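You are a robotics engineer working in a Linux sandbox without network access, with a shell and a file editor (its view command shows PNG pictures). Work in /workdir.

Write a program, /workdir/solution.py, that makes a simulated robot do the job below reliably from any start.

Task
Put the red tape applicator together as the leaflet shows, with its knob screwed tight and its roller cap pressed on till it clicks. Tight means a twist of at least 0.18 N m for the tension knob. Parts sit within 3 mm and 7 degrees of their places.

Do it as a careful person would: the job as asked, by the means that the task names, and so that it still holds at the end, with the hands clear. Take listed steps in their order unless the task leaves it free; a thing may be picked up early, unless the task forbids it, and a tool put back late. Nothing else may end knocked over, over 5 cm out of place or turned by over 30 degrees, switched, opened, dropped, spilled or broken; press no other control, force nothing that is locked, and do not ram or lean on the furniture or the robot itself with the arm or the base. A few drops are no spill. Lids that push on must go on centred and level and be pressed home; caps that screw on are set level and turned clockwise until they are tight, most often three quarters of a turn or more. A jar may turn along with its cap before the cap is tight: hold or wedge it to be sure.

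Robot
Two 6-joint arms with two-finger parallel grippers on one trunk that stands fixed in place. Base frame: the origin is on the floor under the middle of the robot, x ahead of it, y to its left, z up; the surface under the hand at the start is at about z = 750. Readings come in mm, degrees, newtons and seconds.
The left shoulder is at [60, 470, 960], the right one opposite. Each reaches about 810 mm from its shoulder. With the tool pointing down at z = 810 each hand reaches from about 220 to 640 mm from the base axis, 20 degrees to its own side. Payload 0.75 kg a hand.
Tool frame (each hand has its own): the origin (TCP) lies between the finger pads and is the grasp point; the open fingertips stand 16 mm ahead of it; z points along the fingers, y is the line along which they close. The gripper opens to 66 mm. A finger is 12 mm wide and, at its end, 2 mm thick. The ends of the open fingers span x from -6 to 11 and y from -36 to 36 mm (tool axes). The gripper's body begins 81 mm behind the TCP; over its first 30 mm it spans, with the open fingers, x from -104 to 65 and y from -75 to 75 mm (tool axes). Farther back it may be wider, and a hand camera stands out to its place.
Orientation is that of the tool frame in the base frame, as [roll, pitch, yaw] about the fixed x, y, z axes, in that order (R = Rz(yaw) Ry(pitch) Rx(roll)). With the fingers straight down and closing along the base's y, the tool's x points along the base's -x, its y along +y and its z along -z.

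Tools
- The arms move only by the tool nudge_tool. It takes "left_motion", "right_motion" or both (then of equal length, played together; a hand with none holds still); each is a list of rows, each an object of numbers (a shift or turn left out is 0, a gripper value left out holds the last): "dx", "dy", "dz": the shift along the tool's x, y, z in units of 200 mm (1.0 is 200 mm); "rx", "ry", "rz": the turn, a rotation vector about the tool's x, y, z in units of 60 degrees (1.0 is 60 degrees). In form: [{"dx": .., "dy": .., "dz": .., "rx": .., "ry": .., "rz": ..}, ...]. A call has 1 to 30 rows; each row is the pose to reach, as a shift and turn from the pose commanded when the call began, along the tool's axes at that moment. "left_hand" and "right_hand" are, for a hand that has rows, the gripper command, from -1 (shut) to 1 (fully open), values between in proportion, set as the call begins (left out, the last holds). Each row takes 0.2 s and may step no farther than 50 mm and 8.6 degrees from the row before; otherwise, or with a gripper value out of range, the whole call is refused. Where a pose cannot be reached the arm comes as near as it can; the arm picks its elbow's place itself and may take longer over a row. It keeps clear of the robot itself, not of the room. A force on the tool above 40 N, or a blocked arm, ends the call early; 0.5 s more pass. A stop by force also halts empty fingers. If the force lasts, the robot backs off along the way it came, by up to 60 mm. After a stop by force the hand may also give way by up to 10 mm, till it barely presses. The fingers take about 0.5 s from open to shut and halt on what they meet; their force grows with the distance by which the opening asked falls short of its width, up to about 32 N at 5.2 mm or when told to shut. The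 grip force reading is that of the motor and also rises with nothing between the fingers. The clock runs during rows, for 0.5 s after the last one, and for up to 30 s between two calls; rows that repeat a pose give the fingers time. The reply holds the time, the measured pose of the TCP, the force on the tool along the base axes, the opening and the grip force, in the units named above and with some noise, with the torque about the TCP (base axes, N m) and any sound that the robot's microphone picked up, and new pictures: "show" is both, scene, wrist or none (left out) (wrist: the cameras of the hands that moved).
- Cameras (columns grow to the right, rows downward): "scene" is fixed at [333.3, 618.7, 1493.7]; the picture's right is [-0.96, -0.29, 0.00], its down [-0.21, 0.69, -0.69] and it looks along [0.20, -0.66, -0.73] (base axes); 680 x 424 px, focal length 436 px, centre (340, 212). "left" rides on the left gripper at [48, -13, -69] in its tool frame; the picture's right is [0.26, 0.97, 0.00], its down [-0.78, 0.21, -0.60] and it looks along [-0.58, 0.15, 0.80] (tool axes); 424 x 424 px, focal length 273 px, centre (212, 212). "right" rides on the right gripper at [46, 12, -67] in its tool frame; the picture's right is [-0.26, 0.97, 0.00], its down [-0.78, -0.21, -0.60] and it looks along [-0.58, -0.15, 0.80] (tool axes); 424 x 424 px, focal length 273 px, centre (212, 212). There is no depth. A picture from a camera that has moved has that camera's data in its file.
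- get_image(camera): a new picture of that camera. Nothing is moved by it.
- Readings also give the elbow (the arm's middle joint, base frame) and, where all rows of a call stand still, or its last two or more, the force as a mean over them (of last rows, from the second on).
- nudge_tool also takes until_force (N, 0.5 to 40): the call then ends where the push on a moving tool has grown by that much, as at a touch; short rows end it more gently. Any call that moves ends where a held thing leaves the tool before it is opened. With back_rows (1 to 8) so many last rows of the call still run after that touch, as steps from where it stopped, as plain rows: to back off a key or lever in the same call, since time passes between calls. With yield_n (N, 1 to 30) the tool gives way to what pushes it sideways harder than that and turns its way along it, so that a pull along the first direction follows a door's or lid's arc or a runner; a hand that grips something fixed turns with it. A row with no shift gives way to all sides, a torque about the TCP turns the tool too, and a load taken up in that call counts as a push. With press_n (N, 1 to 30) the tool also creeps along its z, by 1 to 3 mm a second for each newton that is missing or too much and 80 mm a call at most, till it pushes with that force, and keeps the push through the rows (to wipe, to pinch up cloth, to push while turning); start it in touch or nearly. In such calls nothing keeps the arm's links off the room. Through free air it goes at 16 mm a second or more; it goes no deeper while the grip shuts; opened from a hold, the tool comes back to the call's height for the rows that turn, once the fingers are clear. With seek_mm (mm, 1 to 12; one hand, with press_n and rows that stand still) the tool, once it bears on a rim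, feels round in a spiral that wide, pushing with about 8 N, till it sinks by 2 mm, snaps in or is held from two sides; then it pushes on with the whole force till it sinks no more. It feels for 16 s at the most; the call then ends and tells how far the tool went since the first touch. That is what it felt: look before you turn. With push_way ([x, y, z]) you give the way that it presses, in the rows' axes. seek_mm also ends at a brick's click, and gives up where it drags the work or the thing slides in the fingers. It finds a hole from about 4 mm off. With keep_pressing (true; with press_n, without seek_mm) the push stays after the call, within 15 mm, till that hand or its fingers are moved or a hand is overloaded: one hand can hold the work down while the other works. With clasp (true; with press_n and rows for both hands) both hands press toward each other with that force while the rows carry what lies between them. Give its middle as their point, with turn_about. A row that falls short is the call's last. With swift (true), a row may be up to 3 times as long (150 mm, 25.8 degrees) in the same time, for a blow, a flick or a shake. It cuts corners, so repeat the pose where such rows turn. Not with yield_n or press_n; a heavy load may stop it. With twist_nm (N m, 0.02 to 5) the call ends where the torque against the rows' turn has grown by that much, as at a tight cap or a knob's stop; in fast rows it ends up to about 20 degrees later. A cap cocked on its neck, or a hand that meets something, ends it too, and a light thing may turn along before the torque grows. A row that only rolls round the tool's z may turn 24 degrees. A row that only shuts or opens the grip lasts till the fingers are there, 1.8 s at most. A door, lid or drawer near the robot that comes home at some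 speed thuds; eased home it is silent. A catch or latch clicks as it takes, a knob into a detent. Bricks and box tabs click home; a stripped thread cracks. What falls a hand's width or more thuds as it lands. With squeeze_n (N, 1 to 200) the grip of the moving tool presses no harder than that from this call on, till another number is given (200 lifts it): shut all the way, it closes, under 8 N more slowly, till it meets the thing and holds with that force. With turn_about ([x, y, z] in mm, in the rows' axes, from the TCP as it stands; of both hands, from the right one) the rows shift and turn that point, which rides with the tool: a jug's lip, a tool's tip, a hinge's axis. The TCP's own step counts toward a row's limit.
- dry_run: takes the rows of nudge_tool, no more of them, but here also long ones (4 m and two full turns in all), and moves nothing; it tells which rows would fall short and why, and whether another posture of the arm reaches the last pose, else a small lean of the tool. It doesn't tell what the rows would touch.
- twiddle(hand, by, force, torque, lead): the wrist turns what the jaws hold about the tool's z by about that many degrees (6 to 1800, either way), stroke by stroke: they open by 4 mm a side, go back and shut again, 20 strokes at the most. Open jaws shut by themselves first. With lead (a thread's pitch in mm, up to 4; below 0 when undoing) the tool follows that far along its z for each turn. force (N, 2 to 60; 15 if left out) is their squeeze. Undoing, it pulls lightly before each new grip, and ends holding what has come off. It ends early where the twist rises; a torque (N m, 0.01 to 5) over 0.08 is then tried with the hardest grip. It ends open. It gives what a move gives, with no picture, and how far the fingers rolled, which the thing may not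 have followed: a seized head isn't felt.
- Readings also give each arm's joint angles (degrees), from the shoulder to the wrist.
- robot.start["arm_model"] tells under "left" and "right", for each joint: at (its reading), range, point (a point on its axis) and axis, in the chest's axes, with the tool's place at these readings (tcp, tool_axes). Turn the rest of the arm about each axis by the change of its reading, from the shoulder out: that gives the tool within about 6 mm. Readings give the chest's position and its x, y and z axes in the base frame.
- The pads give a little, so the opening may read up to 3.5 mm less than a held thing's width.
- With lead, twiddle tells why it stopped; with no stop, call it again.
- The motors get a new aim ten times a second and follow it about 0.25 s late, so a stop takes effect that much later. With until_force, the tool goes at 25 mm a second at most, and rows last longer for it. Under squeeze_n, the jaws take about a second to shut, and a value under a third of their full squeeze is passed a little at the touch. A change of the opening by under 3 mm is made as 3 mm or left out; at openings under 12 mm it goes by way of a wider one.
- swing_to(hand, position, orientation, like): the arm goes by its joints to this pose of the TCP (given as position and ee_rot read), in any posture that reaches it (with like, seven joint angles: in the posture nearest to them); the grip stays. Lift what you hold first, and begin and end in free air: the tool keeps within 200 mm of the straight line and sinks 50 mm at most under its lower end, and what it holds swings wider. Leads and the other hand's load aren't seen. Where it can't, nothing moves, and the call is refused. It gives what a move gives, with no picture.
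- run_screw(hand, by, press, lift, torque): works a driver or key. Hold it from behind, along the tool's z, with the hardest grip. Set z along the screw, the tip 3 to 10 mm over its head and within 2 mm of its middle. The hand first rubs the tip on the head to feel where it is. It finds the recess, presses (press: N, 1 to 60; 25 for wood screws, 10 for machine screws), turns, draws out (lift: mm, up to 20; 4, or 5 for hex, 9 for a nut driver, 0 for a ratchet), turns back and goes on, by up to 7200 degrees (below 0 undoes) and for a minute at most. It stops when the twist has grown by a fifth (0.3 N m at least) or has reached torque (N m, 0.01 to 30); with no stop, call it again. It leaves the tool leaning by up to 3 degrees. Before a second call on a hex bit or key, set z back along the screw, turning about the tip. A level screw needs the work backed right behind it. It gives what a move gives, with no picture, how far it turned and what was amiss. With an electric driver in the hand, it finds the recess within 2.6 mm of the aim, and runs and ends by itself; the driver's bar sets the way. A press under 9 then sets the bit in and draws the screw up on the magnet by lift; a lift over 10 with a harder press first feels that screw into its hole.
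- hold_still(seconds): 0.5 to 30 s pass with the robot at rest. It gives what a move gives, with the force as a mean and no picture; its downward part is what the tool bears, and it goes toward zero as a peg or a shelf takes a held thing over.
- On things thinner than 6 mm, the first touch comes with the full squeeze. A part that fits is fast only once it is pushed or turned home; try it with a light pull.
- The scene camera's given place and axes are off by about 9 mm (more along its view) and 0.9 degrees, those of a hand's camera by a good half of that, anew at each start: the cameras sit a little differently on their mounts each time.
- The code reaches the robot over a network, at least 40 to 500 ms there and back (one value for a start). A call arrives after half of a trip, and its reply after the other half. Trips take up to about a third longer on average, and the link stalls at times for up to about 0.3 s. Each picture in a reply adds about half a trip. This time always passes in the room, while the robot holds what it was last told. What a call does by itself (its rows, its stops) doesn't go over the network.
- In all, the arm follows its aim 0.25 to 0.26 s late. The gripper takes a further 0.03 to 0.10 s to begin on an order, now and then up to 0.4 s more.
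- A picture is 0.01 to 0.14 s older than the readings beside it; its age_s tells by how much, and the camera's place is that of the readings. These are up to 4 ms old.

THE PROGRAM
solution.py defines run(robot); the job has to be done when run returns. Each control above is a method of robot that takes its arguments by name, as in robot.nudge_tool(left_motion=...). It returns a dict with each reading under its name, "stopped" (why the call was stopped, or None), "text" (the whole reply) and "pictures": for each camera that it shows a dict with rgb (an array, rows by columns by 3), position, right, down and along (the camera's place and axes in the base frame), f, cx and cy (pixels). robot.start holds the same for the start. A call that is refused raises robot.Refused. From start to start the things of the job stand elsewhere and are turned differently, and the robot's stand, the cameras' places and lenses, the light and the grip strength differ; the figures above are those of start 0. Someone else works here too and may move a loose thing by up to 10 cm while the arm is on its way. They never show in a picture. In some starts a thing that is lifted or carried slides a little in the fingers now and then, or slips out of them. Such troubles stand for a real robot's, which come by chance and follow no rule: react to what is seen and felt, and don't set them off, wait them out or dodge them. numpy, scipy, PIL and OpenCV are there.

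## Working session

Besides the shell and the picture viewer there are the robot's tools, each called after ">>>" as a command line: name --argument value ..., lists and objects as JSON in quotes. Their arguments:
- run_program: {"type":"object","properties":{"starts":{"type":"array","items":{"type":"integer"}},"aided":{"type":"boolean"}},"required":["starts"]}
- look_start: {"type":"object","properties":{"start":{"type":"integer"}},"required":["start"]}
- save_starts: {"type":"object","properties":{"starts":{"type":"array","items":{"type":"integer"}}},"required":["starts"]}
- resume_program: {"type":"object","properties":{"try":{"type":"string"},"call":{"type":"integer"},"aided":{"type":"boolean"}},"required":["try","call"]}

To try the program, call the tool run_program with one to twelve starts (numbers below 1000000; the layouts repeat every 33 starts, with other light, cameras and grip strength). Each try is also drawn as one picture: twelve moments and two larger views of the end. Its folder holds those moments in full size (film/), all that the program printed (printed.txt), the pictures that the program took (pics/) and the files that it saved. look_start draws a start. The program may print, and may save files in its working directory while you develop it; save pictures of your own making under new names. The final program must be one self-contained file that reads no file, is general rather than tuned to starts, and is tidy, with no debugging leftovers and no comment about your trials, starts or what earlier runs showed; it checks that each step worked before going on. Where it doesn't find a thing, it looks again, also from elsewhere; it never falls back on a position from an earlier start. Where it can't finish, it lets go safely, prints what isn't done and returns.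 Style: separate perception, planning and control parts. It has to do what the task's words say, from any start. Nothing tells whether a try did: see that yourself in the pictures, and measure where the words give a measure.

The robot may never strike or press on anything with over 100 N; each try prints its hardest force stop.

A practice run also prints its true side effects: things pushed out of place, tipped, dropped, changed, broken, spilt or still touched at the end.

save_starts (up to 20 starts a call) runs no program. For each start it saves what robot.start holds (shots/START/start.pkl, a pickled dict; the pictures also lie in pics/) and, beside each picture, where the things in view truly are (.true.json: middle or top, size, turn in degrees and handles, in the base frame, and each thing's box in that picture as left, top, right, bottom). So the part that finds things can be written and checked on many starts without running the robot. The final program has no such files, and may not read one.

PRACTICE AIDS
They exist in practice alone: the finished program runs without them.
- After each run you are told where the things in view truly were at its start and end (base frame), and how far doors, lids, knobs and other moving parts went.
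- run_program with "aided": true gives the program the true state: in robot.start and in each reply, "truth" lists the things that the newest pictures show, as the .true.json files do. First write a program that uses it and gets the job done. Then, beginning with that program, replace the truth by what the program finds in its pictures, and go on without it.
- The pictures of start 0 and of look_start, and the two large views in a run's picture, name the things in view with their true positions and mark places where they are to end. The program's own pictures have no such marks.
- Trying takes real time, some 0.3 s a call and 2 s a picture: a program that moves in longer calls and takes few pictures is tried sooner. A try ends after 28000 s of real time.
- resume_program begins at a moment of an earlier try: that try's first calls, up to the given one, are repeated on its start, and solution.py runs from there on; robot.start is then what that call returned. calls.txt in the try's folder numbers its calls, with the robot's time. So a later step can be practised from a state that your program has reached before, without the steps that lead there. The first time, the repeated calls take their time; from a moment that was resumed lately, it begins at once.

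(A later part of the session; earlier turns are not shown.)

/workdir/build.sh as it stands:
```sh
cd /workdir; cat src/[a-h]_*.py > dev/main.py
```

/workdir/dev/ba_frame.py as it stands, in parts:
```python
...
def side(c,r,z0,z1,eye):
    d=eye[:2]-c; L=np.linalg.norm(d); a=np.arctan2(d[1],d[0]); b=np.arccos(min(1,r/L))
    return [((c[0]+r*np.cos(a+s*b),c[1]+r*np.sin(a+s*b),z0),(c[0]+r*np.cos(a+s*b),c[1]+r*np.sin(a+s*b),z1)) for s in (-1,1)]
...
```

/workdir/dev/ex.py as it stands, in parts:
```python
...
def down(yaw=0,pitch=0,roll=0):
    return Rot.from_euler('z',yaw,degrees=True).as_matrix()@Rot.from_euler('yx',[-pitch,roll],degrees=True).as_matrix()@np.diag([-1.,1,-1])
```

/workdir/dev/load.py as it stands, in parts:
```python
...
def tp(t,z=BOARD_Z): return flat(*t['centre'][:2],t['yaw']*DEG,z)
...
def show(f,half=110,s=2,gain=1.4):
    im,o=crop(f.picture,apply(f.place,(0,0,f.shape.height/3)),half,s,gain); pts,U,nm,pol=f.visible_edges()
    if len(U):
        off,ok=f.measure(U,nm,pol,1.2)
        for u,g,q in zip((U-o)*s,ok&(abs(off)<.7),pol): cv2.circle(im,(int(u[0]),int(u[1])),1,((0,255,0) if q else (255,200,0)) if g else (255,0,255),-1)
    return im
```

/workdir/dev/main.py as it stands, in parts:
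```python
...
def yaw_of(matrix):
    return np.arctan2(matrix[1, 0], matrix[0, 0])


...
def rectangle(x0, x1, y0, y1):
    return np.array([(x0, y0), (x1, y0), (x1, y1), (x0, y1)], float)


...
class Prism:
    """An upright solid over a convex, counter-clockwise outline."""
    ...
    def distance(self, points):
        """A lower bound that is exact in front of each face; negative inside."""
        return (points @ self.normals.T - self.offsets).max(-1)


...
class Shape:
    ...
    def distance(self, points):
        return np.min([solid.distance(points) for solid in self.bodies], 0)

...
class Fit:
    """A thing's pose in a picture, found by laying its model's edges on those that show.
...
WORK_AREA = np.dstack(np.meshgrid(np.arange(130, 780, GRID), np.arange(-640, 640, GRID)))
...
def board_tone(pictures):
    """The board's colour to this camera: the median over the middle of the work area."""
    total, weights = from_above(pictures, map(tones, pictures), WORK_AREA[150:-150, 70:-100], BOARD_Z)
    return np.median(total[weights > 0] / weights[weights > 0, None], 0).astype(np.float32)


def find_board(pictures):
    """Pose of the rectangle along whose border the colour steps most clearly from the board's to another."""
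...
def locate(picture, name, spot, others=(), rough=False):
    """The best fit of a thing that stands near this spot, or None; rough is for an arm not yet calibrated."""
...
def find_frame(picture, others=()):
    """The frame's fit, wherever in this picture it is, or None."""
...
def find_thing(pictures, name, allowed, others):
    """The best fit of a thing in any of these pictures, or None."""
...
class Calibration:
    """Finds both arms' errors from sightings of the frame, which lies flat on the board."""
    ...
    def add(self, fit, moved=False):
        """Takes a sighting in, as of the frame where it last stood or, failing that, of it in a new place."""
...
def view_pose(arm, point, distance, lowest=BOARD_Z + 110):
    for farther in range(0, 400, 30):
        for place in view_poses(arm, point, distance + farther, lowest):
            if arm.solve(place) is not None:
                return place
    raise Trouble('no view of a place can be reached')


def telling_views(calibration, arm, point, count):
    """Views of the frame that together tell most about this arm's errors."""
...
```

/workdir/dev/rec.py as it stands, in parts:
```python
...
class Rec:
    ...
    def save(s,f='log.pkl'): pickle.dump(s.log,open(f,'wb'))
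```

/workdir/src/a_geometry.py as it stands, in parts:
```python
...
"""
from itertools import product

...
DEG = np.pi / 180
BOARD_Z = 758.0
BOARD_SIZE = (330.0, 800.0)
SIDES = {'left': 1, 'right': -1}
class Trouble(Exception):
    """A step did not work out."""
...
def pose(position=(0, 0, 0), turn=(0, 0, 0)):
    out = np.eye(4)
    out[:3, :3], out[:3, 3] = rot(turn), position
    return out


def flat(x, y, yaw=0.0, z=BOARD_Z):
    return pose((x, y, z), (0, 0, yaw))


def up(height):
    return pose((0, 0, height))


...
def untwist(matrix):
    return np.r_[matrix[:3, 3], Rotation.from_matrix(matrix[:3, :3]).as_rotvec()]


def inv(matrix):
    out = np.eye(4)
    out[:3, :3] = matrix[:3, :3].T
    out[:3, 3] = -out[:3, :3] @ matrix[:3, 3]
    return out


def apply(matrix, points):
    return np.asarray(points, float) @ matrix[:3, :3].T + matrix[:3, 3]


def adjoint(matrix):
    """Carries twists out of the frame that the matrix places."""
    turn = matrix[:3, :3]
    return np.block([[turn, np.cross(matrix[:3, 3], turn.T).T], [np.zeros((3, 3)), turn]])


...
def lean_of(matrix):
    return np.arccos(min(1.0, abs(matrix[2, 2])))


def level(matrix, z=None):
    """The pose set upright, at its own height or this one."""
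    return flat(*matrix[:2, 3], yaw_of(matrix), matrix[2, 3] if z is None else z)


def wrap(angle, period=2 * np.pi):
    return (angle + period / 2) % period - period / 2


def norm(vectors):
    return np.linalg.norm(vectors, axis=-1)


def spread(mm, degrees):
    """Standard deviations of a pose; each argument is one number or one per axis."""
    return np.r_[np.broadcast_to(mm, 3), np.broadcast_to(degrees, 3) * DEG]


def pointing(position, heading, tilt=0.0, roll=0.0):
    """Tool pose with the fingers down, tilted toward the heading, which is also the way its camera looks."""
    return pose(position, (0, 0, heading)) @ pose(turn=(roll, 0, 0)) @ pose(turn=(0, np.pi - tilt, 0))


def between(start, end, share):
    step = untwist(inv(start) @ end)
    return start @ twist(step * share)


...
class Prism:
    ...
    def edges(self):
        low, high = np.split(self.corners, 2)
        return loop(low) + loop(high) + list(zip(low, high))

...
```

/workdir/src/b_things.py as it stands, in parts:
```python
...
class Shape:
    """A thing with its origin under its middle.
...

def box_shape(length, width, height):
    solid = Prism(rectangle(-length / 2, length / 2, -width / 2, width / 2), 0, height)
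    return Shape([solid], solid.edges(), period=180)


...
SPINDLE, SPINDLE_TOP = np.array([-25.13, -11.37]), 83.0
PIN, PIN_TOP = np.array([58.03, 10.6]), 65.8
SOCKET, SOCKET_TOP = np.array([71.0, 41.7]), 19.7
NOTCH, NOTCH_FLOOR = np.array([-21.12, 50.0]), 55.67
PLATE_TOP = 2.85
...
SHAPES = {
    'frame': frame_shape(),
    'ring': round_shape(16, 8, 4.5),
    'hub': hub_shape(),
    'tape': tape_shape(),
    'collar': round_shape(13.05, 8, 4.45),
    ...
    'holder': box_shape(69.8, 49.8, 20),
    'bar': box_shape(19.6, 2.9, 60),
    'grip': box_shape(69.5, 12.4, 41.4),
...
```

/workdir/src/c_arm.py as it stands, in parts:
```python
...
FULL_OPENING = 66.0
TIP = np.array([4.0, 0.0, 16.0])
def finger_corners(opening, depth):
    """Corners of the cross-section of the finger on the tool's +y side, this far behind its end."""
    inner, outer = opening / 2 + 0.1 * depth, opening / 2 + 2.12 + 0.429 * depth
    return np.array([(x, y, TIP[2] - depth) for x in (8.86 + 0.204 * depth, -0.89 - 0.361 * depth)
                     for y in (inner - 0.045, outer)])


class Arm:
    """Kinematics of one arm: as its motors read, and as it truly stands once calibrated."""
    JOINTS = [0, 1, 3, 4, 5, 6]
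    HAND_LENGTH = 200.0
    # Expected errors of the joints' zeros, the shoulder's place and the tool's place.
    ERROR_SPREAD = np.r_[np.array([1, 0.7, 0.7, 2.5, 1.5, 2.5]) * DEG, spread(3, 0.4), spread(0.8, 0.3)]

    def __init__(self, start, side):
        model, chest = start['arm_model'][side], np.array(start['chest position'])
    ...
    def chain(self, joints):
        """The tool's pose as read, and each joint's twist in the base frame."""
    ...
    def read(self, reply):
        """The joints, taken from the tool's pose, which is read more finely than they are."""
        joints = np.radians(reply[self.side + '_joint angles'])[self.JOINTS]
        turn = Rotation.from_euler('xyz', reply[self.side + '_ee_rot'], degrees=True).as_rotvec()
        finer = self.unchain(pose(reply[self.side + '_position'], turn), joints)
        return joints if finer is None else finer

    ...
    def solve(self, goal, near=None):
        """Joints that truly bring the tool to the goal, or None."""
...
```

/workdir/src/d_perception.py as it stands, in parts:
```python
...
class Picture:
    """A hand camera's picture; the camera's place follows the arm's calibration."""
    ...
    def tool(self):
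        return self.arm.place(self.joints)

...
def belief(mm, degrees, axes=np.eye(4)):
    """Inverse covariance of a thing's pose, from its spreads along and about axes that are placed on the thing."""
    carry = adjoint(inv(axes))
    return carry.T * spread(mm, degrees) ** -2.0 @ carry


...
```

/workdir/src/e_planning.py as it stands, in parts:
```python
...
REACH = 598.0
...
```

```bash
cd /workdir; python3 - <<'E'
p='/workdir/src/b_things.py'; s=open(p).read()
s=s.replace("def box_shape(length, width, height):","def box_shape(length, width, height, period=180):").replace("return Shape([solid], solid.edges(), period=180)","return Shape([solid], solid.edges(), period=period)")
s=s.replace("box_shape(19.6, 2.9, 60)","box_shape(19.6, 2.9, 60, 360)")
s+='''

# In the leaflet's order: where on the frame each part goes, the height of its seat, and the height of what guides it.
SEATS = {
    'ring': (SPINDLE, PLATE_TOP, SPINDLE_TOP),
    'hub': (SPINDLE, PLATE_TOP + 8, SPINDLE_TOP),
    'tape': (SPINDLE, PLATE_TOP + 11, PLATE_TOP + 50.3),
    'collar': (SPINDLE, PLATE_TOP + 61, SPINDLE_TOP),
    'knob': (SPINDLE, PLATE_TOP + 69, SPINDLE_TOP),
    'roller': (PIN, PLATE_TOP, PIN_TOP),
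    'cap': (PIN, PLATE_TOP + 54.5, PIN_TOP),
    'bar': (SOCKET, PLATE_TOP, SOCKET_TOP),
    'grip': (NOTCH, 20.0, NOTCH_FLOOR),
}


class Scene:
    """Where the things are: loose ones in the base frame, mounted ones in the frame's axes."""

    def __init__(self):
        self.board, self.loose, self.mounted = None, {}, {}

    def places(self):
        on_frame = self.mounted.items() if 'frame' in self.loose else ()
        return {**self.loose, **{name: self.loose['frame'] @ seat for name, seat in on_frame}}

    def others(self, *names):
        return [(name, place) for name, place in self.places().items() if name not in names]

    def within_board(self, points):
        """How far inside the board's border these points lie."""
        local = (points[..., :2] - self.board[:2, 3]) @ self.board[:2, :2]
        return (np.array(BOARD_SIZE) / 2 - np.abs(local)).min(-1)
'''
open(p,'w').write(s)
p='/workdir/src/c_arm.py'; s=open(p).read()
s=s.replace('''class Arm:''','''def finger_points(opening):
    corners = np.array([finger_corners(opening, depth) for depth in (0, 3, 6, 10, 14, 19, 25, 32, 40, 50, 60, 70)])
    points = np.concatenate([corners, (corners[:, :2] + corners[:, 2:]) / 2], 1).reshape(-1, 3)
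    return np.r_[points, points * (1, -1, 1)]


BODY_POINTS = np.r_[np.mgrid[-104:65:13j, -75:75:11j, -81:-81:1j].reshape(3, -1).T,
                    np.mgrid[-104:90:5j, -75:75:4j, -160:-120:2j].reshape(3, -1).T,
                    np.mgrid[36:64:3j, -36:36:6j, -57:-57:1j].reshape(3, -1).T]


class Arm:''')
open(p,'w').write(s)
E
cat >> src/e_planning.py <<'E'


class Relief:
    """Heights of all that stands about, on a grid of 1 mm. Beyond the board the room is given a wide berth."""
    CORNER, CELLS = np.array([0, -800]), np.array([900, 1600])

    def __init__(self, scene, *without):
        x, y = np.ogrid[:self.CELLS[0], :self.CELLS[1]]
        x, y = x + self.CORNER[0] - scene.board[0, 3], y + self.CORNER[1] - scene.board[1, 3]
        (a, b), (c, d) = scene.board[:2, :2]
        beyond = np.maximum(a * x + c * y - BOARD_SIZE[0] / 2, 0.5 * (np.abs(b * x + d * y) - BOARD_SIZE[1] / 2))
        heights = np.clip((beyond - 30) / 0.6, 0, 255).astype(np.uint8)
        solids = [apply(place, solid.corners) for name, place in scene.others(*without) for solid in SHAPES[name].bodies]
        for corners in sorted(solids, key=lambda corners: corners[:, 2].max()):
            hull = cv2.convexHull(((corners[:, :2] - self.CORNER)[:, ::-1] * 8).astype(np.int32))
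            cv2.fillConvexPoly(heights, hull, int(corners[:, 2].max() - BOARD_Z), shift=3)
        self.widened = {}
        for reach in range(1, 21):
            heights = cv2.dilate(heights, cv2.getStructuringElement(reach % 2, (3, 3)))
            if reach in (1, 3, 6, 10, 20):
                self.widened[reach] = heights

    def gaps(self, places, points, reach):
        """For each pose, the least height of its points over what lies within this reach of them."""
        world = points @ places[:, :3, :3].transpose(0, 2, 1) + places[:, None, :3, 3]
        x, y = np.moveaxis((world[..., :2] - self.CORNER).round().clip(0, self.CELLS - 1).astype(int), -1, 0)
        return (world[..., 2] - BOARD_Z - self.widened[reach][x, y]).min(1)

    def crowding(self, places, opening):
        """A price for how near the hand comes to things at each pose."""
        fingers, price = finger_points(opening), 0
        for points, reach, least, fine in ((fingers, 1, -1, np.inf), (fingers, 3, -1, 3), (fingers, 6, -1, 1),
                                           (BODY_POINTS, 10, 4, np.inf), (BODY_POINTS, 20, 10, 2)):
            price = price + np.where(self.gaps(places, points, reach) < least, fine, 0)
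        return price


class Pinch:
    """A way to hold a thing: at this spot of its top, this deep, across this width."""

    def __init__(self, top, depth, width, spot=(0, 0), heading=0):
        self.top, self.depth, self.width, self.spot, self.heading = top, depth, width, spot, heading * DEG

    def hold(self, tilt):
        """The tool's pose in the thing's axes."""
        half = self.depth / 2
        z = self.top - self.depth + half * np.cos(tilt) + 5 * np.sin(tilt)
        return pointing((*self.spot, z), self.heading, tilt) @ pose((0.08 * half, 0, half) - TIP)


PINCHES = {
    'frame': [Pinch(SPINDLE_TOP, 18, 8, SPINDLE, heading) for heading in range(0, 360, 20)]
    + [Pinch(61.7, 20, 2.5, (x, NOTCH[1]), heading) for x in (-69, 29) for heading in (0, 180)],
    'ring': [Pinch(8, 7.2, 32)],
    'hub': [Pinch(53, 14, 22, heading=45)],
    'tape': [Pinch(48, 22, 12.7, (0, y)) for y in (-44.2, 44.2)],
    'collar': [Pinch(8, 7.2, 26)],
    'knob': [Pinch(16, 11, 31, heading=15)],
    'roller': [Pinch(54, 24, 22)],
    'cap': [Pinch(14, 11.5, 15)],
    'bar': [Pinch(60, 18, 3, heading=heading) for heading in (0, 180)],
    'grip': [Pinch(41.4, 12, 12.4)],
}
HOVER = 65.0
RELEASE_PLAY = 10.0


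def alike(name, place):
    """The poses in which the thing fills the same space."""
    return np.array([place @ flat(0, 0, yaw, 0) for yaw in np.arange(0, 359 * DEG, SHAPES[name].period or 15 * DEG)])


def effort(arm, relief, places, opening):
    """A price for working at each pose: the arm's stretch, the wrist's turn and the nearness of things."""
    stretch = np.maximum(arm.stretch(places), arm.stretch(up(HOVER + 20) @ places))
    x, y = (places[:, :2, 3] - arm.shoulder[:2]).T
    turn = np.abs(wrap(np.arctan2(-places[:, 1, 0], -places[:, 0, 0]) - np.arctan2(y, x))) / DEG
    price = (turn / 80) ** 2 + np.maximum(stretch - 560, 0) / 20
    price[(stretch > REACH) | (arm.stretch(places) < 215) | (turn > 150)] = np.inf
    able = np.isfinite(price)
    price[able] += relief.crowding(places[able], opening)
    return price


def easiest(arm, relief, places, hold, opening, prices=0):
    """The lowest price of working with this hold on a thing at one of these poses, and that pose."""
    prices = prices + effort(arm, relief, places @ hold, opening)
    for index in np.argsort(prices)[:4]:
        if np.isfinite(prices[index]) and arm.solve(places[index] @ hold) is not None:
            return prices[index], places[index]
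    return np.inf, None


Move = namedtuple('Move', 'price arm name pinch hold opening start goal')


def plan_move(scene, arms, name, goals, prices=0, tilts=(0, 7, 14, 21, 28, 35)):
    """The easiest way to take a thing to one of these poses, or None."""
    here, there, moves = Relief(scene), Relief(scene, name, *(scene.mounted if name == 'frame' else ())), []
    starts = alike(name, scene.loose[name])
    for tilt, arm, pinch, play in product(tilts, arms, PINCHES[name], (18, 11)):
        price, hold = tilt / 7 + 1.5 * (play < 18), pinch.hold(tilt * DEG)
        if all(price < move.price for move in moves):
            taking, start = easiest(arm, here, starts, hold, pinch.width + play)
            if start is not None:
                putting, goal = easiest(arm, there, goals, hold, pinch.width + RELEASE_PLAY, prices)
                if goal is not None:
                    moves.append(Move(price + taking + putting, arm, name, pinch, hold, pinch.width + play, start, goal))
    return min(moves, key=lambda move: move.price, default=None)


def seats(scene, name):
    """The poses in which a part may be let go on the frame."""
    spot, z, _ = SEATS[name]
    seat = scene.loose['frame'] @ flat(*spot, 0, z + (14.5 if name == 'grip' else 0))
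    return alike(name, seat)


def raised(arm, place, z):
    """The pose lifted to this height, and drawn in as far as the arm needs."""
    place = up(max(0, z - place[2, 3])) @ place
    inward = np.r_[arm.shoulder[:2] - place[:2, 3], 0]
    return pose(inward / norm(inward) * 1.2 * max(0, arm.stretch(place) - REACH)) @ place


def route(arm, relief, joints, goal, points):
    """The ends of the lowest swing that takes these points of the hand clear from above here to above the goal."""
    start = arm.place(joints)
    for z in np.arange(min(start[2, 3], goal[2, 3]), BOARD_Z + 330, 15):
        ends = raised(arm, start, z), raised(arm, goal, z)
        first, last = arm.solve(ends[0], joints), arm.solve(ends[1])
        if first is not None and last is not None:
            shares = np.linspace(0, 1, int(np.abs(last - first).max() / (2.5 * DEG)) + 3)
            places = np.array([arm.place(first + (last - first) * share) for share in shares])
            if relief.gaps(places, points, 20).min() > 10:
                return ends
    raise Trouble('no free way for the hand')
E
sed -i 's/^from itertools import product/from collections import namedtuple\nfrom itertools import product/' src/a_geometry.py
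cat > src/f_control.py <<'E'


# ---------------------------------------------------------------- control

class Hand:
    """Moves one hand to true poses, leading each soft joint by its sag and its friction.

    joints, place: where the hand is; target: the joints last wanted; aim: the joints last commanded;
    way: how each joint last moved, from -1 to 1; held: the name of what it holds and that thing's pose in the tool.
    """

    def __init__(self, robot, side):
        self.robot, self.side, self.arm = robot, side, Arm(robot.start, side)
        self.note(robot.start)
        self.way, self.held = np.zeros(6), None
        self.target, self.aim = self.joints, self.joints + self.lead(self.joints, self.way)

    @property
    def place(self):
        return self.arm.place(self.joints)

    def note(self, reply):
        self.reply, self.joints, self.opening = reply, self.arm.read(reply), reply[self.side + '_gripper_width']

    def lead(self, joints, way):
        """By how much the command has to be ahead of joints that move this way."""
        load = np.clip(np.sin(joints[1]), -0.3, 0.8)
        sag = np.array([0, -0.72 - 0.9 * load, -0.52, 0, 0, 0])
        return (sag + way * np.array([0.24, 0.48 + 0.45 * load, 0.38, 0.15, 0.08, 0.18])) * DEG

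    def send(self, aims, **options):
        back = inv(self.arm.chain(self.aim)[0])
        rows = [untwist(back @ self.arm.chain(aim)[0]) / spread(200, 60) for aim in aims]
        motion = [dict(zip(('dx', 'dy', 'dz', 'rx', 'ry', 'rz'), map(float, row))) for row in rows]
        self.note(self.robot.nudge_tool(**{self.side + '_motion': motion}, **options))
        self.aim = aims[-1]
        if self.reply['stopped']:
            log('   stopped:', self.reply['stopped'])  #D
            self.take_bearings()

    def take_bearings(self):
        """After the robot has changed the command by itself, reckons it anew from where the joints are."""
        self.target, self.aim = self.joints, self.joints + self.lead(self.joints, self.way)

    def follow(self, path, **options):
        """Runs along a path of joints; tells whether it got to the end."""
        offset, aims = self.aim - self.target - self.lead(self.target, self.way), []
        for joints in path:
            self.way, self.target = np.clip(self.way + (joints - self.target) / (0.06 * DEG), -1, 1), joints
            aims.append(joints + self.lead(joints, self.way) + offset)
        for first in range(0, len(aims), 30):
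            self.send(aims[first:first + 30], **options)
            if self.reply['stopped']:
                return False
        return True

    def swing(self, goal, speed=30):
        """Goes by the joints to a pose, through free air."""
        end, start = self.arm.solve(goal), self.joints
        if end is None:
            raise Trouble('a pose is out of reach')
        places = [self.arm.place(start + (end - start) * share) for share in np.linspace(0, 1, 9)]
        steps = np.array([untwist(inv(a) @ b) for a, b in zip(places, places[1:])])
        rows = int(8 * 1.57 * max(norm(steps[:, :3]).max() / speed, norm(steps[:, 3:]).max() / (7 * DEG))) + 2
        self.target = self.aim - self.lead(start, self.way)
        if not self.follow([start + (end - start) * share for share in eased(rows)] + [end]):
            raise Trouble('the arm was stopped on its way')
        self.aim = np.clip(self.aim, *(self.joints + self.lead(self.joints, way) for way in (-1.5, 1.5)))
        self.target = self.joints

    def slide(self, goal, speed=12, **options):
        """Goes straight to a pose; tells whether it got to the end."""
        start, joints, path = self.arm.place(self.target), self.target, []
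        step = untwist(inv(start) @ goal)
        for share in eased(int(1.57 * max(norm(step[:3]) / speed, norm(step[3:]) / (4 * DEG))) + 1):
            joints = self.arm.solve(between(start, goal, share), joints)
            if joints is None:
                raise Trouble('a pose is out of reach')
            path.append(joints)
        return self.follow(path + path[-1:], **options)

    def settle(self, goal, point, tolerance, tries=5):
        """In free air, corrects by the three large joints until this point of the tool is where the goal has it."""
        for _ in range(tries):
            miss = apply(goal, point) - apply(self.place, point)
            log('   settle', miss)  #D
            if norm(miss[:2]) < tolerance and abs(miss[2]) < 3 * tolerance:
                break
            rate = (adjoint(pose(-apply(self.place, point))) @ self.arm.chain(self.joints)[1])[:3, :3]
            step = np.linalg.solve(rate.T @ rate + 400 * np.eye(3), rate.T @ miss)
            step[np.abs(step) * norm(rate.T) < 0.4 * tolerance * np.array([1, 6, 1])] = 0
            self.target = self.joints
            self.follow([self.joints + np.r_[0.9 * step, 0, 0, 0]] * 2)
        self.target = self.arm.solve(goal, self.joints) if self.arm.solve(goal, self.joints) is not None else self.joints

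    def travel(self, goal, relief):
        """Goes up, across and down to a pose, clear of all things."""
        points = np.r_[finger_points(self.opening)[::3], BODY_POINTS]
        if self.held:
            points = np.r_[points, apply(self.held[1], SHAPES[self.held[0]].underside)]
        first, last = route(self.arm, relief, self.joints, goal, points)
        if norm(first[:3, 3] - self.place[:3, 3]) > 1:
            self.slide(first, 20)
        self.swing(last, 22 if self.held else 35)
        if norm(last[:3, 3] - goal[:3, 3]) > 1:
            self.slide(goal, 20)

    def grip(self, opening, rows=3, **options):
        command = float(np.clip(2 * opening / FULL_OPENING - 1, -1, 1))
        self.send([self.aim] * rows, **{self.side + '_hand': command}, **options)

    def look(self):
        self.send([self.aim], show='wrist')
        picture = Picture(self.arm, self.reply)
        picture.held = self.held
        return picture


def eased(rows):
    return np.sin(np.linspace(0, np.pi / 2, rows + 1)[1:]) ** 2
E
cat > dev/t8.py <<'E'
# planner on the true layouts
from load import *
import json, rec
for k in range(33):
    st=pickle.load(open(f'/workdir/shots/{k}/start.pkl','rb')); arms=[Arm(st,s) for s in SIDES]; T={}
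    for c in ('scene','left','right'):
        d=json.load(open(f'/workdir/shots/{k}/pics/000_{c}.true.json')); d=d if isinstance(d,list) else d['things']
        T.update({rec.NAMES[t['name']]:t for t in d if t['name'] in rec.NAMES})
    S=Scene(); b=T.pop('board'); S.board=flat(*b['centre'][:2],(b['yaw']+90)*DEG)
    S.loose={n:tp(t,BOARD_Z+3*(n=='bar')) for n,t in T.items()}
    t0=time.time(); o=[]
    W=flat(max(385,S.board[0,3]-110),5,-90*DEG)
    for n in ['frame']+list(SEATS):
        if n not in S.loose: o.append(n+':?'); continue
        m=plan_move(S,arms,n,W[None] if n=='frame' else seats(S,n),tilts=(0,) if n=='knob' else (0,7,14,21,28,35))
        o.append('%s:%s'%(n[:2],'NONE' if m is None else '%s%d/%.0f'%(m.arm.side[0],round(lean_of(m.hold)/DEG),m.price)))
        if n=='frame': S.loose[n]=W
        else: S.loose.pop(n); S.mounted[n]=flat(*SEATS[n][0],0,SEATS[n][1])
    print(k,int(W[0,3]),' '.join(o),'%.0fs'%(time.time()-t0))
E
sh build.sh; cd dev; OMP_NUM_THREADS=1 python3 t8.py
```

```text
0 395 fr:NONE ri:NONE hu:l14/4 ta:l0/1 co:NONE kn:l0/6 ro:r0/0 ca:r0/0 ba:r7/2 gr:r28/5 1s
1 385 fr:l0/4 ri:l0/0 hu:l0/1 ta:l0/1 co:l0/0 kn:l0/1 ro:r0/0 ca:r0/0 ba:r7/2 gr:r21/8 1s
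2 385 fr:r14/2 ri:l0/0 hu:l14/3 ta:l0/1 co:l0/1 kn:NONE ro:r0/0 ca:r0/0 ba:r7/2 gr:r21/5 1s
3 385 fr:l0/0 ri:l0/0 hu:l0/0 ta:l0/1 co:l0/0 kn:NONE ro:r0/0 ca:r0/0 ba:r7/2 gr:r21/5 0s
4 385 fr:l0/3 ri:l0/0 hu:l0/0 ta:l0/1 co:l0/0 kn:l0/1 ro:r0/0 ca:r0/0 ba:r7/2 gr:r21/5 0s
5 385 fr:NONE ri:l0/0 hu:l0/0 ta:l0/1 co:NONE kn:l0/1 ro:r0/0 ca:r0/0 ba:r7/2 gr:r21/6 1s
6 385 fr:l35/8 ri:l0/0 hu:l0/0 ta:l0/1 co:l0/0 kn:NONE ro:r0/0 ca:r14/2 ba:r7/2 gr:r21/5 1s
7 385 fr:NONE ri:l0/0 hu:l7/2 ta:l0/1 co:l0/0 kn:NONE ro:r0/0 ca:r0/0 ba:r7/2 gr:l28/5 1s
8 395 fr:NONE ri:NONE hu:r14/4 ta:l0/1 co:l7/1 kn:NONE ro:r7/1 ca:r0/0 ba:r7/2 gr:r21/5 1s
9 385 fr:l0/0 ri:l0/0 hu:l0/0 ta:l0/1 co:l0/0 kn:NONE ro:r0/2 ca:r0/0 ba:r7/2 gr:r21/5 0s
10 385 fr:l0/5 ri:l0/0 hu:l7/1 ta:l0/1 co:l0/0 kn:l0/5 ro:r7/1 ca:r0/0 ba:r7/2 gr:r21/5 1s
11 385 fr:l7/2 ri:l0/1 hu:l0/0 ta:l0/1 co:l0/0 kn:NONE ro:r0/1 ca:r0/0 bar:? gr:r21/5 0s
12 401 fr:NONE ri:l0/0 hu:l7/1 ta:l0/1 co:l14/3 kn:NONE ro:r35/6 ca:r0/1 ba:r7/3 gr:r21/5 1s
13 385 fr:l0/2 ri:l21/8 hu:l0/0 ta:l0/1 co:NONE kn:NONE ro:r0/0 ca:r0/0 ba:r7/2 gr:r21/5 1s
14 395 fr:l14/3 ri:NONE hu:l0/0 ta:l0/1 co:l0/1 kn:l0/1 ro:r0/0 ca:NONE ba:r14/4 gr:r35/6 0s
15 385 fr:l28/6 ri:l0/0 hu:l0/0 ta:l0/1 co:l7/2 kn:l0/1 ro:r21/3 ca:r0/0 ba:r7/2 gr:r21/6 1s
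16 385 fr:r21/3 ri:l0/1 hu:l7/1 ta:l0/0 co:r14/9 kn:NONE ro:r7/1 ca:r0/0 ba:r7/2 gr:r21/5 0s
17 385 fr:r14/2 ri:l0/0 hu:l0/1 ta:l0/1 co:l0/1 kn:NONE ro:r0/0 ca:r0/1 bar:? gr:r21/5 1s
18 385 fr:r14/2 ri:l0/0 hu:l0/0 ta:l0/0 co:NONE kn:NONE ro:r0/0 ca:r0/0 ba:r7/2 gr:r21/6 0s
19 385 fr:l0/0 ri:l21/3 hu:l0/0 ta:l0/1 co:l0/0 kn:l0/1 ro:r0/0 ca:NONE ba:r7/2 gr:l21/4 0s
20 385 fr:l0/1 ri:l0/0 hu:l0/0 ta:l0/1 co:l0/0 kn:l0/1 ro:r0/1 ca:r7/5 ba:r7/2 gr:l21/4 0s
21 395 fr:NONE ri:l21/4 hu:l7/2 ta:l0/1 co:l0/1 kn:NONE ro:r0/0 ca:r0/0 ba:r7/3 gr:r21/5 1s
22 385 fr:l0/0 ri:l14/2 hu:l0/0 ta:l0/1 co:NONE kn:l0/1 ro:r0/0 ca:r0/0 ba:r7/2 gr:r21/5 0s
23 385 fr:l14/5 ri:l0/0 hu:l7/1 ta:l0/1 co:l0/0 kn:l0/1 ro:r21/4 ca:r0/0 ba:r7/2 gr:NONE 1s
24 385 fr:l0/1 ri:l0/0 hu:l0/1 ta:l0/1 co:NONE kn:NONE ro:r0/0 ca:r0/0 ba:r7/2 gr:r21/5 1s
25 385 fr:l0/0 ri:l0/0 hu:l0/0 ta:l0/1 collar:? kn:l0/1 ro:r14/3 ca:r0/0 ba:r7/2 gr:NONE 0s
26 385 fr:l28/5 ri:l0/0 hu:l0/1 ta:l0/1 co:l0/0 kn:NONE ro:r0/0 ca:r0/0 ba:r7/2 gr:r21/6 0s
27 385 fr:l21/4 ri:l0/0 hu:l0/0 ta:l0/1 co:l0/0 kn:NONE ro:r0/0 ca:r0/0 ba:r7/2 gr:r21/5 0s
28 395 fr:l21/4 ri:l0/0 hu:l21/3 ta:l0/1 co:NONE kn:l0/2 ro:r0/0 ca:r0/0 ba:r7/3 gr:NONE 0s
29 385 fr:r14/3 ri:l0/1 hu:l28/6 ta:l0/1 co:l0/0 kn:NONE ro:r0/0 ca:r0/0 ba:r7/2 gr:r21/5 0s
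30 385 fr:l7/4 ri:l0/0 hu:l0/0 ta:l0/1 co:l0/0 kn:NONE ro:r28/5 ca:r0/0 ba:r7/2 gr:r21/5 1s
31 385 fr:l7/4 ri:l0/0 hu:l0/0 ta:l0/1 co:l0/0 kn:l0/1 ro:r0/0 ca:r21/9 ba:r7/3 gr:l21/4 1s
32 385 fr:l0/6 ri:l0/0 hu:l0/0 ta:l0/1 co:l0/0 kn:l0/1 ro:r21/4 ca:r14/6 ba:r7/2 gr:r21/5 1s
```

```bash
cd /workdir; cat >> src/e_planning.py <<'E'


def free_spots(scene, name, spots, *without):
    """Those of these poses in which the thing stands on the board, well clear of all others."""
    shape, relief = SHAPES[name], Relief(scene, name, *without)
    inside = np.array([scene.within_board(apply(spot, shape.underside)).min() > 4 for spot in spots])
    return spots[inside & (relief.gaps(spots, shape.underside, 20) > -1)]


def strain_at_work(arms, frame):
    """By how much the arms are short of reaching all seats on the frame with the fingers straight down."""
    left, right = (arm.shoulder[:2] for arm in arms)
    spindle, pin, socket, notch = (apply(frame, (*spot, 0))[:2] for spot in (SPINDLE, PIN, SOCKET, NOTCH))
    return max(norm(spindle - left) - 560, norm(pin - right) - 565, norm(socket - right) - 570,
               norm(notch - right) - 645, abs(wrap(yaw_of(frame) + 90 * DEG)) / DEG - 40)


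def in_the_way(scene, frame):
    """The loose things that leave too little room for work on a frame at this pose."""
    room = Prism(rectangle(-100, 105, -78, 70), -10, 200)
    return [name for name, place in scene.loose.items() if name != 'frame'
            and room.distance(apply(inv(frame) @ place, SHAPES[name].underside)).min() < 0]


def work_place(scene, arms):
    """Where the frame is best worked on, and the things that have to make way for that."""
    options = []
    for x, y, yaw in product(range(320, 430, 10), range(-60, 70, 10), range(-120, -59, 15)):
        frame = flat(x, y, yaw * DEG)
        strain, inside = strain_at_work(arms, frame), scene.within_board(apply(frame, SHAPES['frame'].underside)).min()
        if strain < 15 and inside > -12:
            names = in_the_way(scene, frame)
            price = max(strain, -15) / 5 + 4 * max(strain, 0) + max(0, 5 - inside) / 2 + abs(yaw + 90) / 30
            price += 3 * len(names) + 100 * (scene_hits(scene, frame, 'holder'))
            options.append((price, frame, [name for name in names if name not in ('holder', 'bar')]))
    return min(options, key=lambda option: option[0])[1:]


def scene_hits(scene, frame, name):
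    points = apply(inv(frame) @ scene.loose[name], SHAPES[name].underside)
    return Prism(rectangle(-95, 95, -65, 61), -10, 200).distance(points).min() < 0


def side_spots(scene, name, frame):
    """Free poses on the board, away from a frame at work, and a price for each."""
    spots = np.array([flat(x, y) for x in range(220, 520, 20) for y in range(-460, 461, 20)])
    away = Prism(rectangle(-105, 110, -85, 75), -10, 200).distance(apply(inv(frame), spots[:, :3, 3]))
    spots = free_spots(scene, name, spots[away > SHAPES[name].radius])
    side = 1 if SEATS[name][0] is SPINDLE else -1
    prices = np.maximum(norm(spots[:, :2, 3] - (60, 470 * side)) - 480, 0) / 10
    prices += norm(spots[:, :2, 3] - scene.loose[name][:2, 3]) / 150
    best = np.argsort(prices)[:25]
    yaws = alike(name, np.eye(4)) if SHAPES[name].period != np.pi else alike('ring', np.eye(4))
    return (spots[best, None] @ yaws).reshape(-1, 4, 4), np.repeat(prices[best], len(yaws))
E
cat > src/g_job.py <<'E'


# ---------------------------------------------------------------- the job

class Job:
    def __init__(self, robot):
        self.robot, self.hands = robot, {side: Hand(robot, side) for side in SIDES}
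        self.arms = [hand.arm for hand in self.hands.values()]
        self.scene, self.calibration = Scene(), Calibration(self.arms)

    # Looking

    def go(self, hand, goal):
        if self.scene.board is None:
            hand.swing(goal)
        else:
            hand.travel(goal, Relief(self.scene))

    def park(self, hand):
        rest = pointing((290, 420 * SIDES[hand.side], 1010), 0)
        if norm(hand.place[:3, 3] - rest[:3, 3]) > 40:
            self.go(hand, rest)

    def use(self, arm):
        """The hand of this arm, with the other one out of its way."""
        for hand in self.hands.values():
            if hand.arm is not arm:
                self.park(hand)
        return self.hands[arm.side]

    def survey(self):
        pictures = []
        for arm in self.arms:
            hand, own = self.use(arm), []
            for x, y in ((260, 60), (520, 60), (540, 230), (500, 400), (250, 410), (250, 240)):
                self.go(hand, view_pose(arm, np.array([x, y * SIDES[arm.side], BOARD_Z]), 330, BOARD_Z + 170))
                own.append(hand.look())
            arm.mount = max(map(fit_mount, own + [Picture(arm, self.robot.start)]), key=lambda fit: fit[1])[0]
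            pictures += own
        for fit in filter(None, map(find_frame, pictures)):
            self.calibration.add(fit)
        self.calibrate(4)
        for arm in self.arms:
            arm.board_tone = board_tone([picture for picture in pictures if picture.arm is arm])
        self.scene.board = find_board(pictures)
        for name in ('ring', 'cap', 'grip', 'tape', 'hub', 'holder', 'roller', 'knob', 'collar'):
            fit = find_thing(pictures, name, self.open_board(name), self.scene.others(name))
            if fit:
                self.record(name, fit.place)
        for name in ('ring', 'cap', 'grip', 'tape', 'hub', 'holder', 'roller', 'knob', 'collar'):
            if name not in self.scene.loose:
                self.search(name)

    def calibrate(self, views):
        for arm in self.arms[::-1]:
            hand = self.use(arm)
            for place in telling_views(self.calibration, arm, self.calibration.stands[-1][:3, 3] + (0, 0, 20), views):
                self.go(hand, place)
                fit = find_frame(hand.look())
                log('  cal', arm.side, fit and (fit.count, fit.support, fit.agreement))  #D
                if fit:
                    self.calibration.add(fit)
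        self.scene.loose['frame'] = self.calibration.stands[-1]

    def record(self, name, place):
        self.scene.loose[name] = level(place, BOARD_Z)
        if name == 'holder' and 'bar' not in self.scene.mounted:
            self.scene.loose['bar'] = flat(*place[:2, 3], wrap(yaw_of(place) + 90 * DEG, np.pi) - 90 * DEG, BOARD_Z + 3)

    def open_board(self, name):
        """Mask of the work area in which this thing may stand."""
        free = self.scene.within_board(WORK_AREA) > -25
        for other, place in self.scene.others(name, 'bar'):
            free &= norm(WORK_AREA - place[:2, 3]) > (30 if other in ('frame', 'grip') else SHAPES[other].radius)
        return free

    def search(self, name):
        """Looks for a thing around where it was, then all over the board."""
        points = list(apply(self.scene.board, list(product((-80, 80), range(-320, 321, 160), [0]))))
        if name in self.scene.loose:
            last = self.scene.loose[name][:3, 3]
            points = [last] + sorted(points, key=lambda point: norm(point - last))
        for point in points:
            hand = self.use(self.arms[int(point[1] < 0)])
            self.go(hand, view_pose(hand.arm, point, 300, BOARD_Z + 150))
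            picture, others = hand.look(), self.scene.others(name)
            fit = find_frame(picture, others) if name == 'frame' else find_thing([picture], name, self.open_board(name), others)
            log('  search', name, point, fit and fit.place[:3, 3])  #D
            if fit:
                return self.record(name, fit.place)
        raise Trouble(f'the {name} is not to be seen')

    # Handling

    def take(self, name, plan):
        """Looks at a thing from above until it is where the plan has it, then picks it up."""
        for _ in range(4):
            move = plan()
            if move is None:
                raise Trouble(f'the {name} cannot be reached')
            hand, seen = self.use(move.arm), 'holder' if name == 'bar' else name
            log(' take', name, move.arm.side, 'tilt', lean_of(move.hold) / DEG, 'price', move.price, move.start[:3, 3])  #D
            grasp = move.start @ move.hold
            if hand.opening < FULL_OPENING - 3:
                hand.grip(FULL_OPENING)
            self.go(hand, raised(hand.arm, grasp, grasp[2, 3] + (HOVER if SHAPES[name].radius < 40 else 100)))
            picture = hand.look()
            fit = locate(picture, seen, self.scene.loose[seen][:2, 3], self.scene.others(seen))
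            log('  seen', fit and (fit.place[:3, 3], yaw_of(fit.place) / DEG, fit.support, fit.agreement), truth(seen))  #D
            if fit is None:
                self.search(seen)
                continue
            self.record(seen, fit.place)
            start = up(0.7 * (fit.place[2, 3] - BOARD_Z)) @ self.scene.loose[name]
            start = start @ flat(0, 0, -wrap(yaw_of(start) - yaw_of(move.start), SHAPES[name].period or 1e-9)
                                 * -1 + yaw_of(move.start) - yaw_of(start), 0)
            if norm(start[:2, 3] - move.start[:2, 3]) < 10 and abs(wrap(yaw_of(start) - yaw_of(move.start))) < 16 * DEG:
                return self.pick_up(hand, move._replace(start=start))
        raise Trouble(f'the {name} is not where it was seen')

    def pick_up(self, hand, move):
        name, grasp = move.name, move.start @ move.hold
        hand.slide(up(move.pinch.depth + 8) @ grasp, 20, **hand.fingers(move.opening))
        hand.settle(up(move.pinch.depth + 8) @ grasp, TIP, 1.5)
        hand.slide(grasp, 8)
        hand.settle(grasp, TIP, 0.7, 2)
        miss = hand.place[:3, 3] - grasp[:3, 3]
        hand.grip(0)
        log('  gripped', miss, hand.place[:3, 3] - grasp[:3, 3], hand.opening, hand.reply[hand.side + '_grasp_force'])  #D
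        if not -4.5 < hand.opening - move.pinch.width < 2:
            raise Trouble(f'the {name} is not between the fingers')
        held = inv(move.hold)
        held[:3, 3] += (inv(hand.place) @ move.start - held)[:3, 3] * (1, 0, 1)
        hand.held, hand.pinch = (name, held), move.pinch
        del self.scene.loose[name]
        hand.slide(up(25) @ grasp, 8)
        self.check_hold(hand, hand.look())
        return hand, move

    def check_hold(self, hand, picture):
        name, held = hand.held
        prior = belief((1.5, 0.3, 1.5), (0.5, 2, 1), inv(held) @ pose(TIP - (0, 0, hand.pinch.depth / 2)))
        fit = Fit(picture, name, picture.tool() @ held, prior, (), (8, 5, 3), in_hand=True)
        found = inv(picture.tool()) @ fit.place
        log('  in hand', untwist(found @ inv(held))[3:] / DEG, found[:3, 3] - held[:3, 3], fit.count, fit.support, fit.agreement, hand.opening)  #D
        keep(fit)  #D
        if fit.support > 0.5:
            hand.held = picture.held = (name, found)

    def set_down(self, hand, goal):
        name, held = hand.held
        self.go(hand, up(12) @ goal @ inv(held))
        hand.settle(up(12) @ goal @ inv(held), held[:3, 3], 1.5)
        hand.slide(up(-1.5) @ goal @ inv(held), 4)
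        self.scene.loose[name] = level(hand.place @ held, BOARD_Z)
        log('  set down', (hand.place @ held - goal)[:3, 3])  #D
        self.let_go(hand)

    def let_go(self, hand):
        hand.grip(max(hand.pinch.width + RELEASE_PLAY, 13))
        hand.held = None
        hand.slide(raised(hand.arm, hand.place, hand.place[2, 3] + hand.pinch.depth + 25), 12)

    def set_aside(self, name, frame):
        hand, move = self.take(name, lambda: plan_move(self.scene, self.arms, name, *side_spots(self.scene, name, frame)))
        self.set_down(hand, move.goal)

    def bring_frame(self):
        if strain_at_work(self.arms, self.scene.loose['frame']) < 0:
            return
        goal, names = work_place(self.scene, self.arms)
        log('frame to', goal[:2, 3], yaw_of(goal) / DEG, names)  #D
        for name in names:
            self.set_aside(name, goal)
        hand, _ = self.take('frame', lambda: plan_move(self.scene, self.arms, 'frame', goal[None]))
        self.set_down(hand, goal)
        hand.grip(FULL_OPENING)
        self.search('frame')
        self.calibration.stands.append(self.scene.loose['frame'])

    def fetch(self, name):
        tilts = (0,) if name == 'knob' else (0, 7, 14, 21, 28, 35)
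        plan = lambda: plan_move(self.scene, self.arms, name, seats(self.scene, name), 0, tilts)
        if plan() is None:
            self.set_aside(name, self.scene.loose['frame'])
        return self.take(name, plan)

    def line_up(self, hand, move):
        """Brings the held part over its seat, by a fresh look at both; gives its pose on the seat."""
        name, (_, z, entry) = move.name, SEATS[move.name]
        seat = inv(self.scene.loose['frame']) @ move.goal
        above = up((SPINDLE_TOP if name == 'tape' else entry) + 10 - seat[2, 3])
        over = above @ move.goal @ move.hold
        back = np.r_[over[:2, 0] / norm(over[:2, 0]), 0]
        self.go(hand, raised(hand.arm, pose(60 * back) @ over, max(over[2, 3] + 15, BOARD_Z + 95 + hand.held[1][2, 3])))
        picture = hand.look()
        self.check_hold(hand, picture)
        fit = Fit(picture, 'frame', self.scene.loose['frame'], belief((6, 6, 2), (0.5, 0.5, 3)), self.scene.others('frame'), (8, 6, 4, 3))
        log('  frame', fit.place[:3, 3], untwist(fit.place)[3:] / DEG, fit.count, fit.support, fit.agreement, truth('frame'))  #D
        keep(fit)  #D
        if fit.support < 0.6:
            raise Trouble('the frame is not where it was')
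        guide = np.r_[SEATS[name][0], entry]
        frame = level(fit.place)
        frame[:3, 3] += apply(fit.place, guide) - apply(frame, guide)
        self.scene.loose['frame'] = level(frame, BOARD_Z)
        goal = frame @ seat
        hand.slide(raised(hand.arm, above @ goal @ inv(hand.held[1]), hand.place[2, 3]), 15)
        return goal, entry - seat[2, 3]

    def insert(self, hand, goal, rise):
        name, held = hand.held
        at = lambda height: up(height) @ goal @ inv(held)
        off = lambda: (hand.place @ held - goal)[:3, 3]
        hand.slide(at(rise + 8), 10)
        hand.settle(at(rise + 8), held[:3, 3], 1.0, 2)
        hand.slide(at(rise + 3), 4)
        hand.settle(at(rise + 3), held[:3, 3], 0.5, 3)
        hand.slide(at(rise - 9), 3)
        log('  entered', off() - (0, 0, rise), hand.reply[hand.side + '_wrist_force'])  #D
        if off()[2] > rise - 4:
            hand.send([hand.aim] * 2, press_n=10, seek_mm=4, push_way=list(map(float, -hand.place[2, :3])))
            log('  seek', hand.reply['text'][:300], off() - (0, 0, rise))  #D
            hand.take_bearings()
        goal = pose(off() * (1, 1, 0)) @ goal
        if name in ('knob', 'cap'):
            return
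        hand.slide(at(-2), 8)
        log('  seated', off(), hand.reply[hand.side + '_wrist_force'])  #D

    def mount(self, name):
        log('MOUNT', name)  #D
        hand, move = self.fetch(name)
        goal, rise = self.line_up(hand, move)
        self.insert(hand, goal, rise)
        if name == 'knob':
            for k in range(2):
                hand.note(self.robot.twiddle(hand=hand.side, by=1080, force=15, torque=0.25, lead=1.25))
                log('  twiddle', hand.reply['text'], (hand.place @ hand.held[1] - goal)[:3, 3])  #D
            hand.take_bearings()
        if name == 'cap':
            for depth in (0, 5, 10, 15, 20):
                hand.slide(up(-depth) @ goal @ inv(hand.held[1]), 3)
                log('  press', depth, (hand.place @ hand.held[1] - goal)[:3, 3], hand.reply[hand.side + '_wrist_force'], {k: v for k, v in hand.reply.items() if 'sound' in k or 'hear' in k}, hand.reply['text'][-150:])  #D
            hand.slide(hand.place, 5)
        self.scene.mounted[name] = flat(*SEATS[name][0], yaw_of(inv(self.scene.loose['frame']) @ goal), SEATS[name][1])
        self.let_go(hand)
        hand.look()
        log('  after', truth(name), truth('frame'))  #D

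    def run(self):
        self.survey()
        log('survey', {n: p[:2, 3] for n, p in self.scene.loose.items()})  #D
        self.bring_frame()
        for name in SEATS:
            self.mount(name)
        for hand in self.hands.values():
            self.park(hand)
E
python3 - <<'E'
p='/workdir/src/f_control.py'; s=open(p).read()
s=s.replace('''    def grip(self, opening, rows=3, **options):
        command = float(np.clip(2 * opening / FULL_OPENING - 1, -1, 1))
        self.send([self.aim] * rows, **{self.side + '_hand': command}, **options)
''','''    def fingers(self, opening):
        return {self.side + '_hand': float(np.clip(2 * opening / FULL_OPENING - 1, -1, 1))}

    def grip(self, opening, **options):
        self.send([self.aim] * 3, **self.fingers(opening), **options)
''')
open(p,'w').write(s)
E
cat > solution.py <<'E'
import sys, traceback; sys.path.insert(0,'/workdir/dev')
import main; from main import *; from rec import *
np.set_printoptions(precision=1,suppress=True,linewidth=200)
def fmt(a):
    if isinstance(a,(float,np.floating)): return '%.2f'%a
    if isinstance(a,(tuple,list)): return '('+' '.join(map(fmt,a))+')'
    if isinstance(a,dict): return ' '.join(f'{k}={fmt(v)}' for k,v in a.items())
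    if isinstance(a,np.ndarray) and a.ndim==1: return '['+' '.join('%.1f'%x for x in a)+']'
    return str(a)
def run(robot):
    R=Rec(robot); out=open('out.txt','w'); fits=[]
    main.log=lambda *a: print(len(R.log)-1,*map(fmt,a),file=out,flush=True)
    def truth(n):
        t=R.truth.get(n); return t and 'T[%.0f %.0f %.0f y%.0f t%.0f]'%(*t['centre'][:2],t['foot_top_z'][0],t['yaw'],t['tilt'])
    main.truth=truth
    def keep(f):
        import load; cv2.imwrite('fit_%03d_%s.png'%(len(R.log)-1,f.name),load.show(f,212,2,1.3))
    main.keep=keep
    try: Job(R).run()
    except Exception: print(traceback.format_exc()[-900:],file=out,flush=True)
    finally: main.log('end t',R.log[-1][2]['t']); R.save()
E
sh build.sh; cd dev; python3 -c "import main"
```

```text
(no output)
```

>>> run_program --starts '[3]' --aided true

```text
start 3: the program ran to its end; ended at 555 s after 200 calls; force stops 0; side effects: none; picture: runs/012_start3/film.png
truly, at the start (base frame, mm): applicator frame middle [396.0, 24.0, 799.0], turned -90.0 degrees; brake ring middle [250.0, 228.0, 762.0], turned -56.0 degrees; tape hub middle [400.0, 200.0, 784.0], turned -90.0 degrees; parcel tape middle [343.0, 361.0, 782.0], turned 19.0 degrees; pressure collar middle [284.0, 77.0, 762.0], turned -34.0 degrees; press roller middle [358.0, -255.0, 785.0], turned 80.0 degrees; tear bar middle [413.0, -205.0, 792.0], turned -90.0 degrees; palm grip middle [250.0, -196.0, 779.0], turned 77.0 degrees; tension knob middle [513.0, 19.0, 766.0], turned 113.0 degrees; roller cap middle [303.0, -148.0, 765.0], turned -117.0 degrees; slotted holder middle [415.0, -205.0, 768.0], turned -90.0 degrees; applicator board middle [355.0, 30.0, 754.0], turned -90.0 degrees; applicator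 leaflet middle [686.0, 164.0, 883.0], turned -100.0 degrees; flat cup carton first short base flap middle [714.0, -221.0, 786.0], turned to 0.1 degrees (shut 90.0, open 0.0); marker pen middle [505.0, 525.0, 759.0], turned 7.0 degrees; used tissue carton first short base flap middle [742.0, -207.0, 818.0], turned to -8.8 degrees (shut 90.0, open 0.0)
truly, at the end (base frame, mm): applicator frame middle [351.0, 1.0, 799.0], turned -124.0 degrees; tape hub middle [356.0, 28.0, 795.0], turned -120.0 degrees; parcel tape middle [357.0, 28.0, 796.0], turned -25.0 degrees; pressure collar middle [356.0, 28.0, 826.0], turned -65.0 degrees; press roller middle [358.0, -255.0, 785.0], turned 80.0 degrees; tear bar middle [414.0, -205.0, 792.0], turned -90.0 degrees; palm grip middle [250.0, -196.0, 779.0], turned 77.0 degrees; tension knob middle [356.0, 28.0, 845.0], turned 16.0 degrees; roller cap middle [303.0, -148.0, 765.0], turned -117.0 degrees; applicator board middle [355.0, 30.0, 754.0], turned -90.0 degrees; slotted holder middle [415.0, -205.0, 768.0], turned -90.0 degrees; applicator leaflet middle [686.0, 164.0, 883.0], turned -100.0 degrees; flat sock carton first short base flap middle [718.0, -208.0, 780.0], turned to 0.0 degrees (shut 90.0, open 0.0); flat cup carton first short base flap middle [714.0, -221.0, 786.0], turned to 0.1 degrees (shut 90.0, open 0.0); flat tea carton first short base flap middle [718.0, -223.0, 774.0], turned to 0.1 degrees (shut 90.0, open 0.0); flat candle carton first short base flap middle [724.0, -219.0, 761.0], turned to 0.1 degrees (shut 90.0, open 0.0)
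truly, parts that move: flat cup carton first short base flap turns from 90 (shut) to 0 (open) degrees: 0.1 at the start, 0.1 to 0.1 on the way, 0.1 at the end; used tissue carton first short base flap turns from 90 (shut) to 0 (open) degrees: -8.8 at the start, -8.8 to -8.8 on the way, -8.8 at the end; flat sock carton first short base flap turns from 90 (shut) to 0 (open) degrees: 0 at the start, 0 to 0 on the way, 0 at the end; flat biscuit carton first short base flap turns from 90 (shut) to 0 (open) degrees: 0.1 at the start, 0.1 to 0.1 on the way, 0.1 at the end; used tissue carton second long base flap turns from 90 (shut) to 0 (open) degrees: -0 at the start, -0 to -0 on the way, -0 at the end; flat cup carton second long base flap turns from 90 (shut) to 0 (open) degrees: 0 at the start, 0 to 0 on the way, 0 at the end; used tissue carton first long base flap turns from 90 (shut) to 0 (open) degrees: -9.8 at the start, -9.8 to -9.8 on the way, -9.8 at the end; flat biscuit carton first long base flap turns from 90 (shut) to 0 (open) degrees: 0 at the start, 0 to 0 on the way, 0 at the end
```

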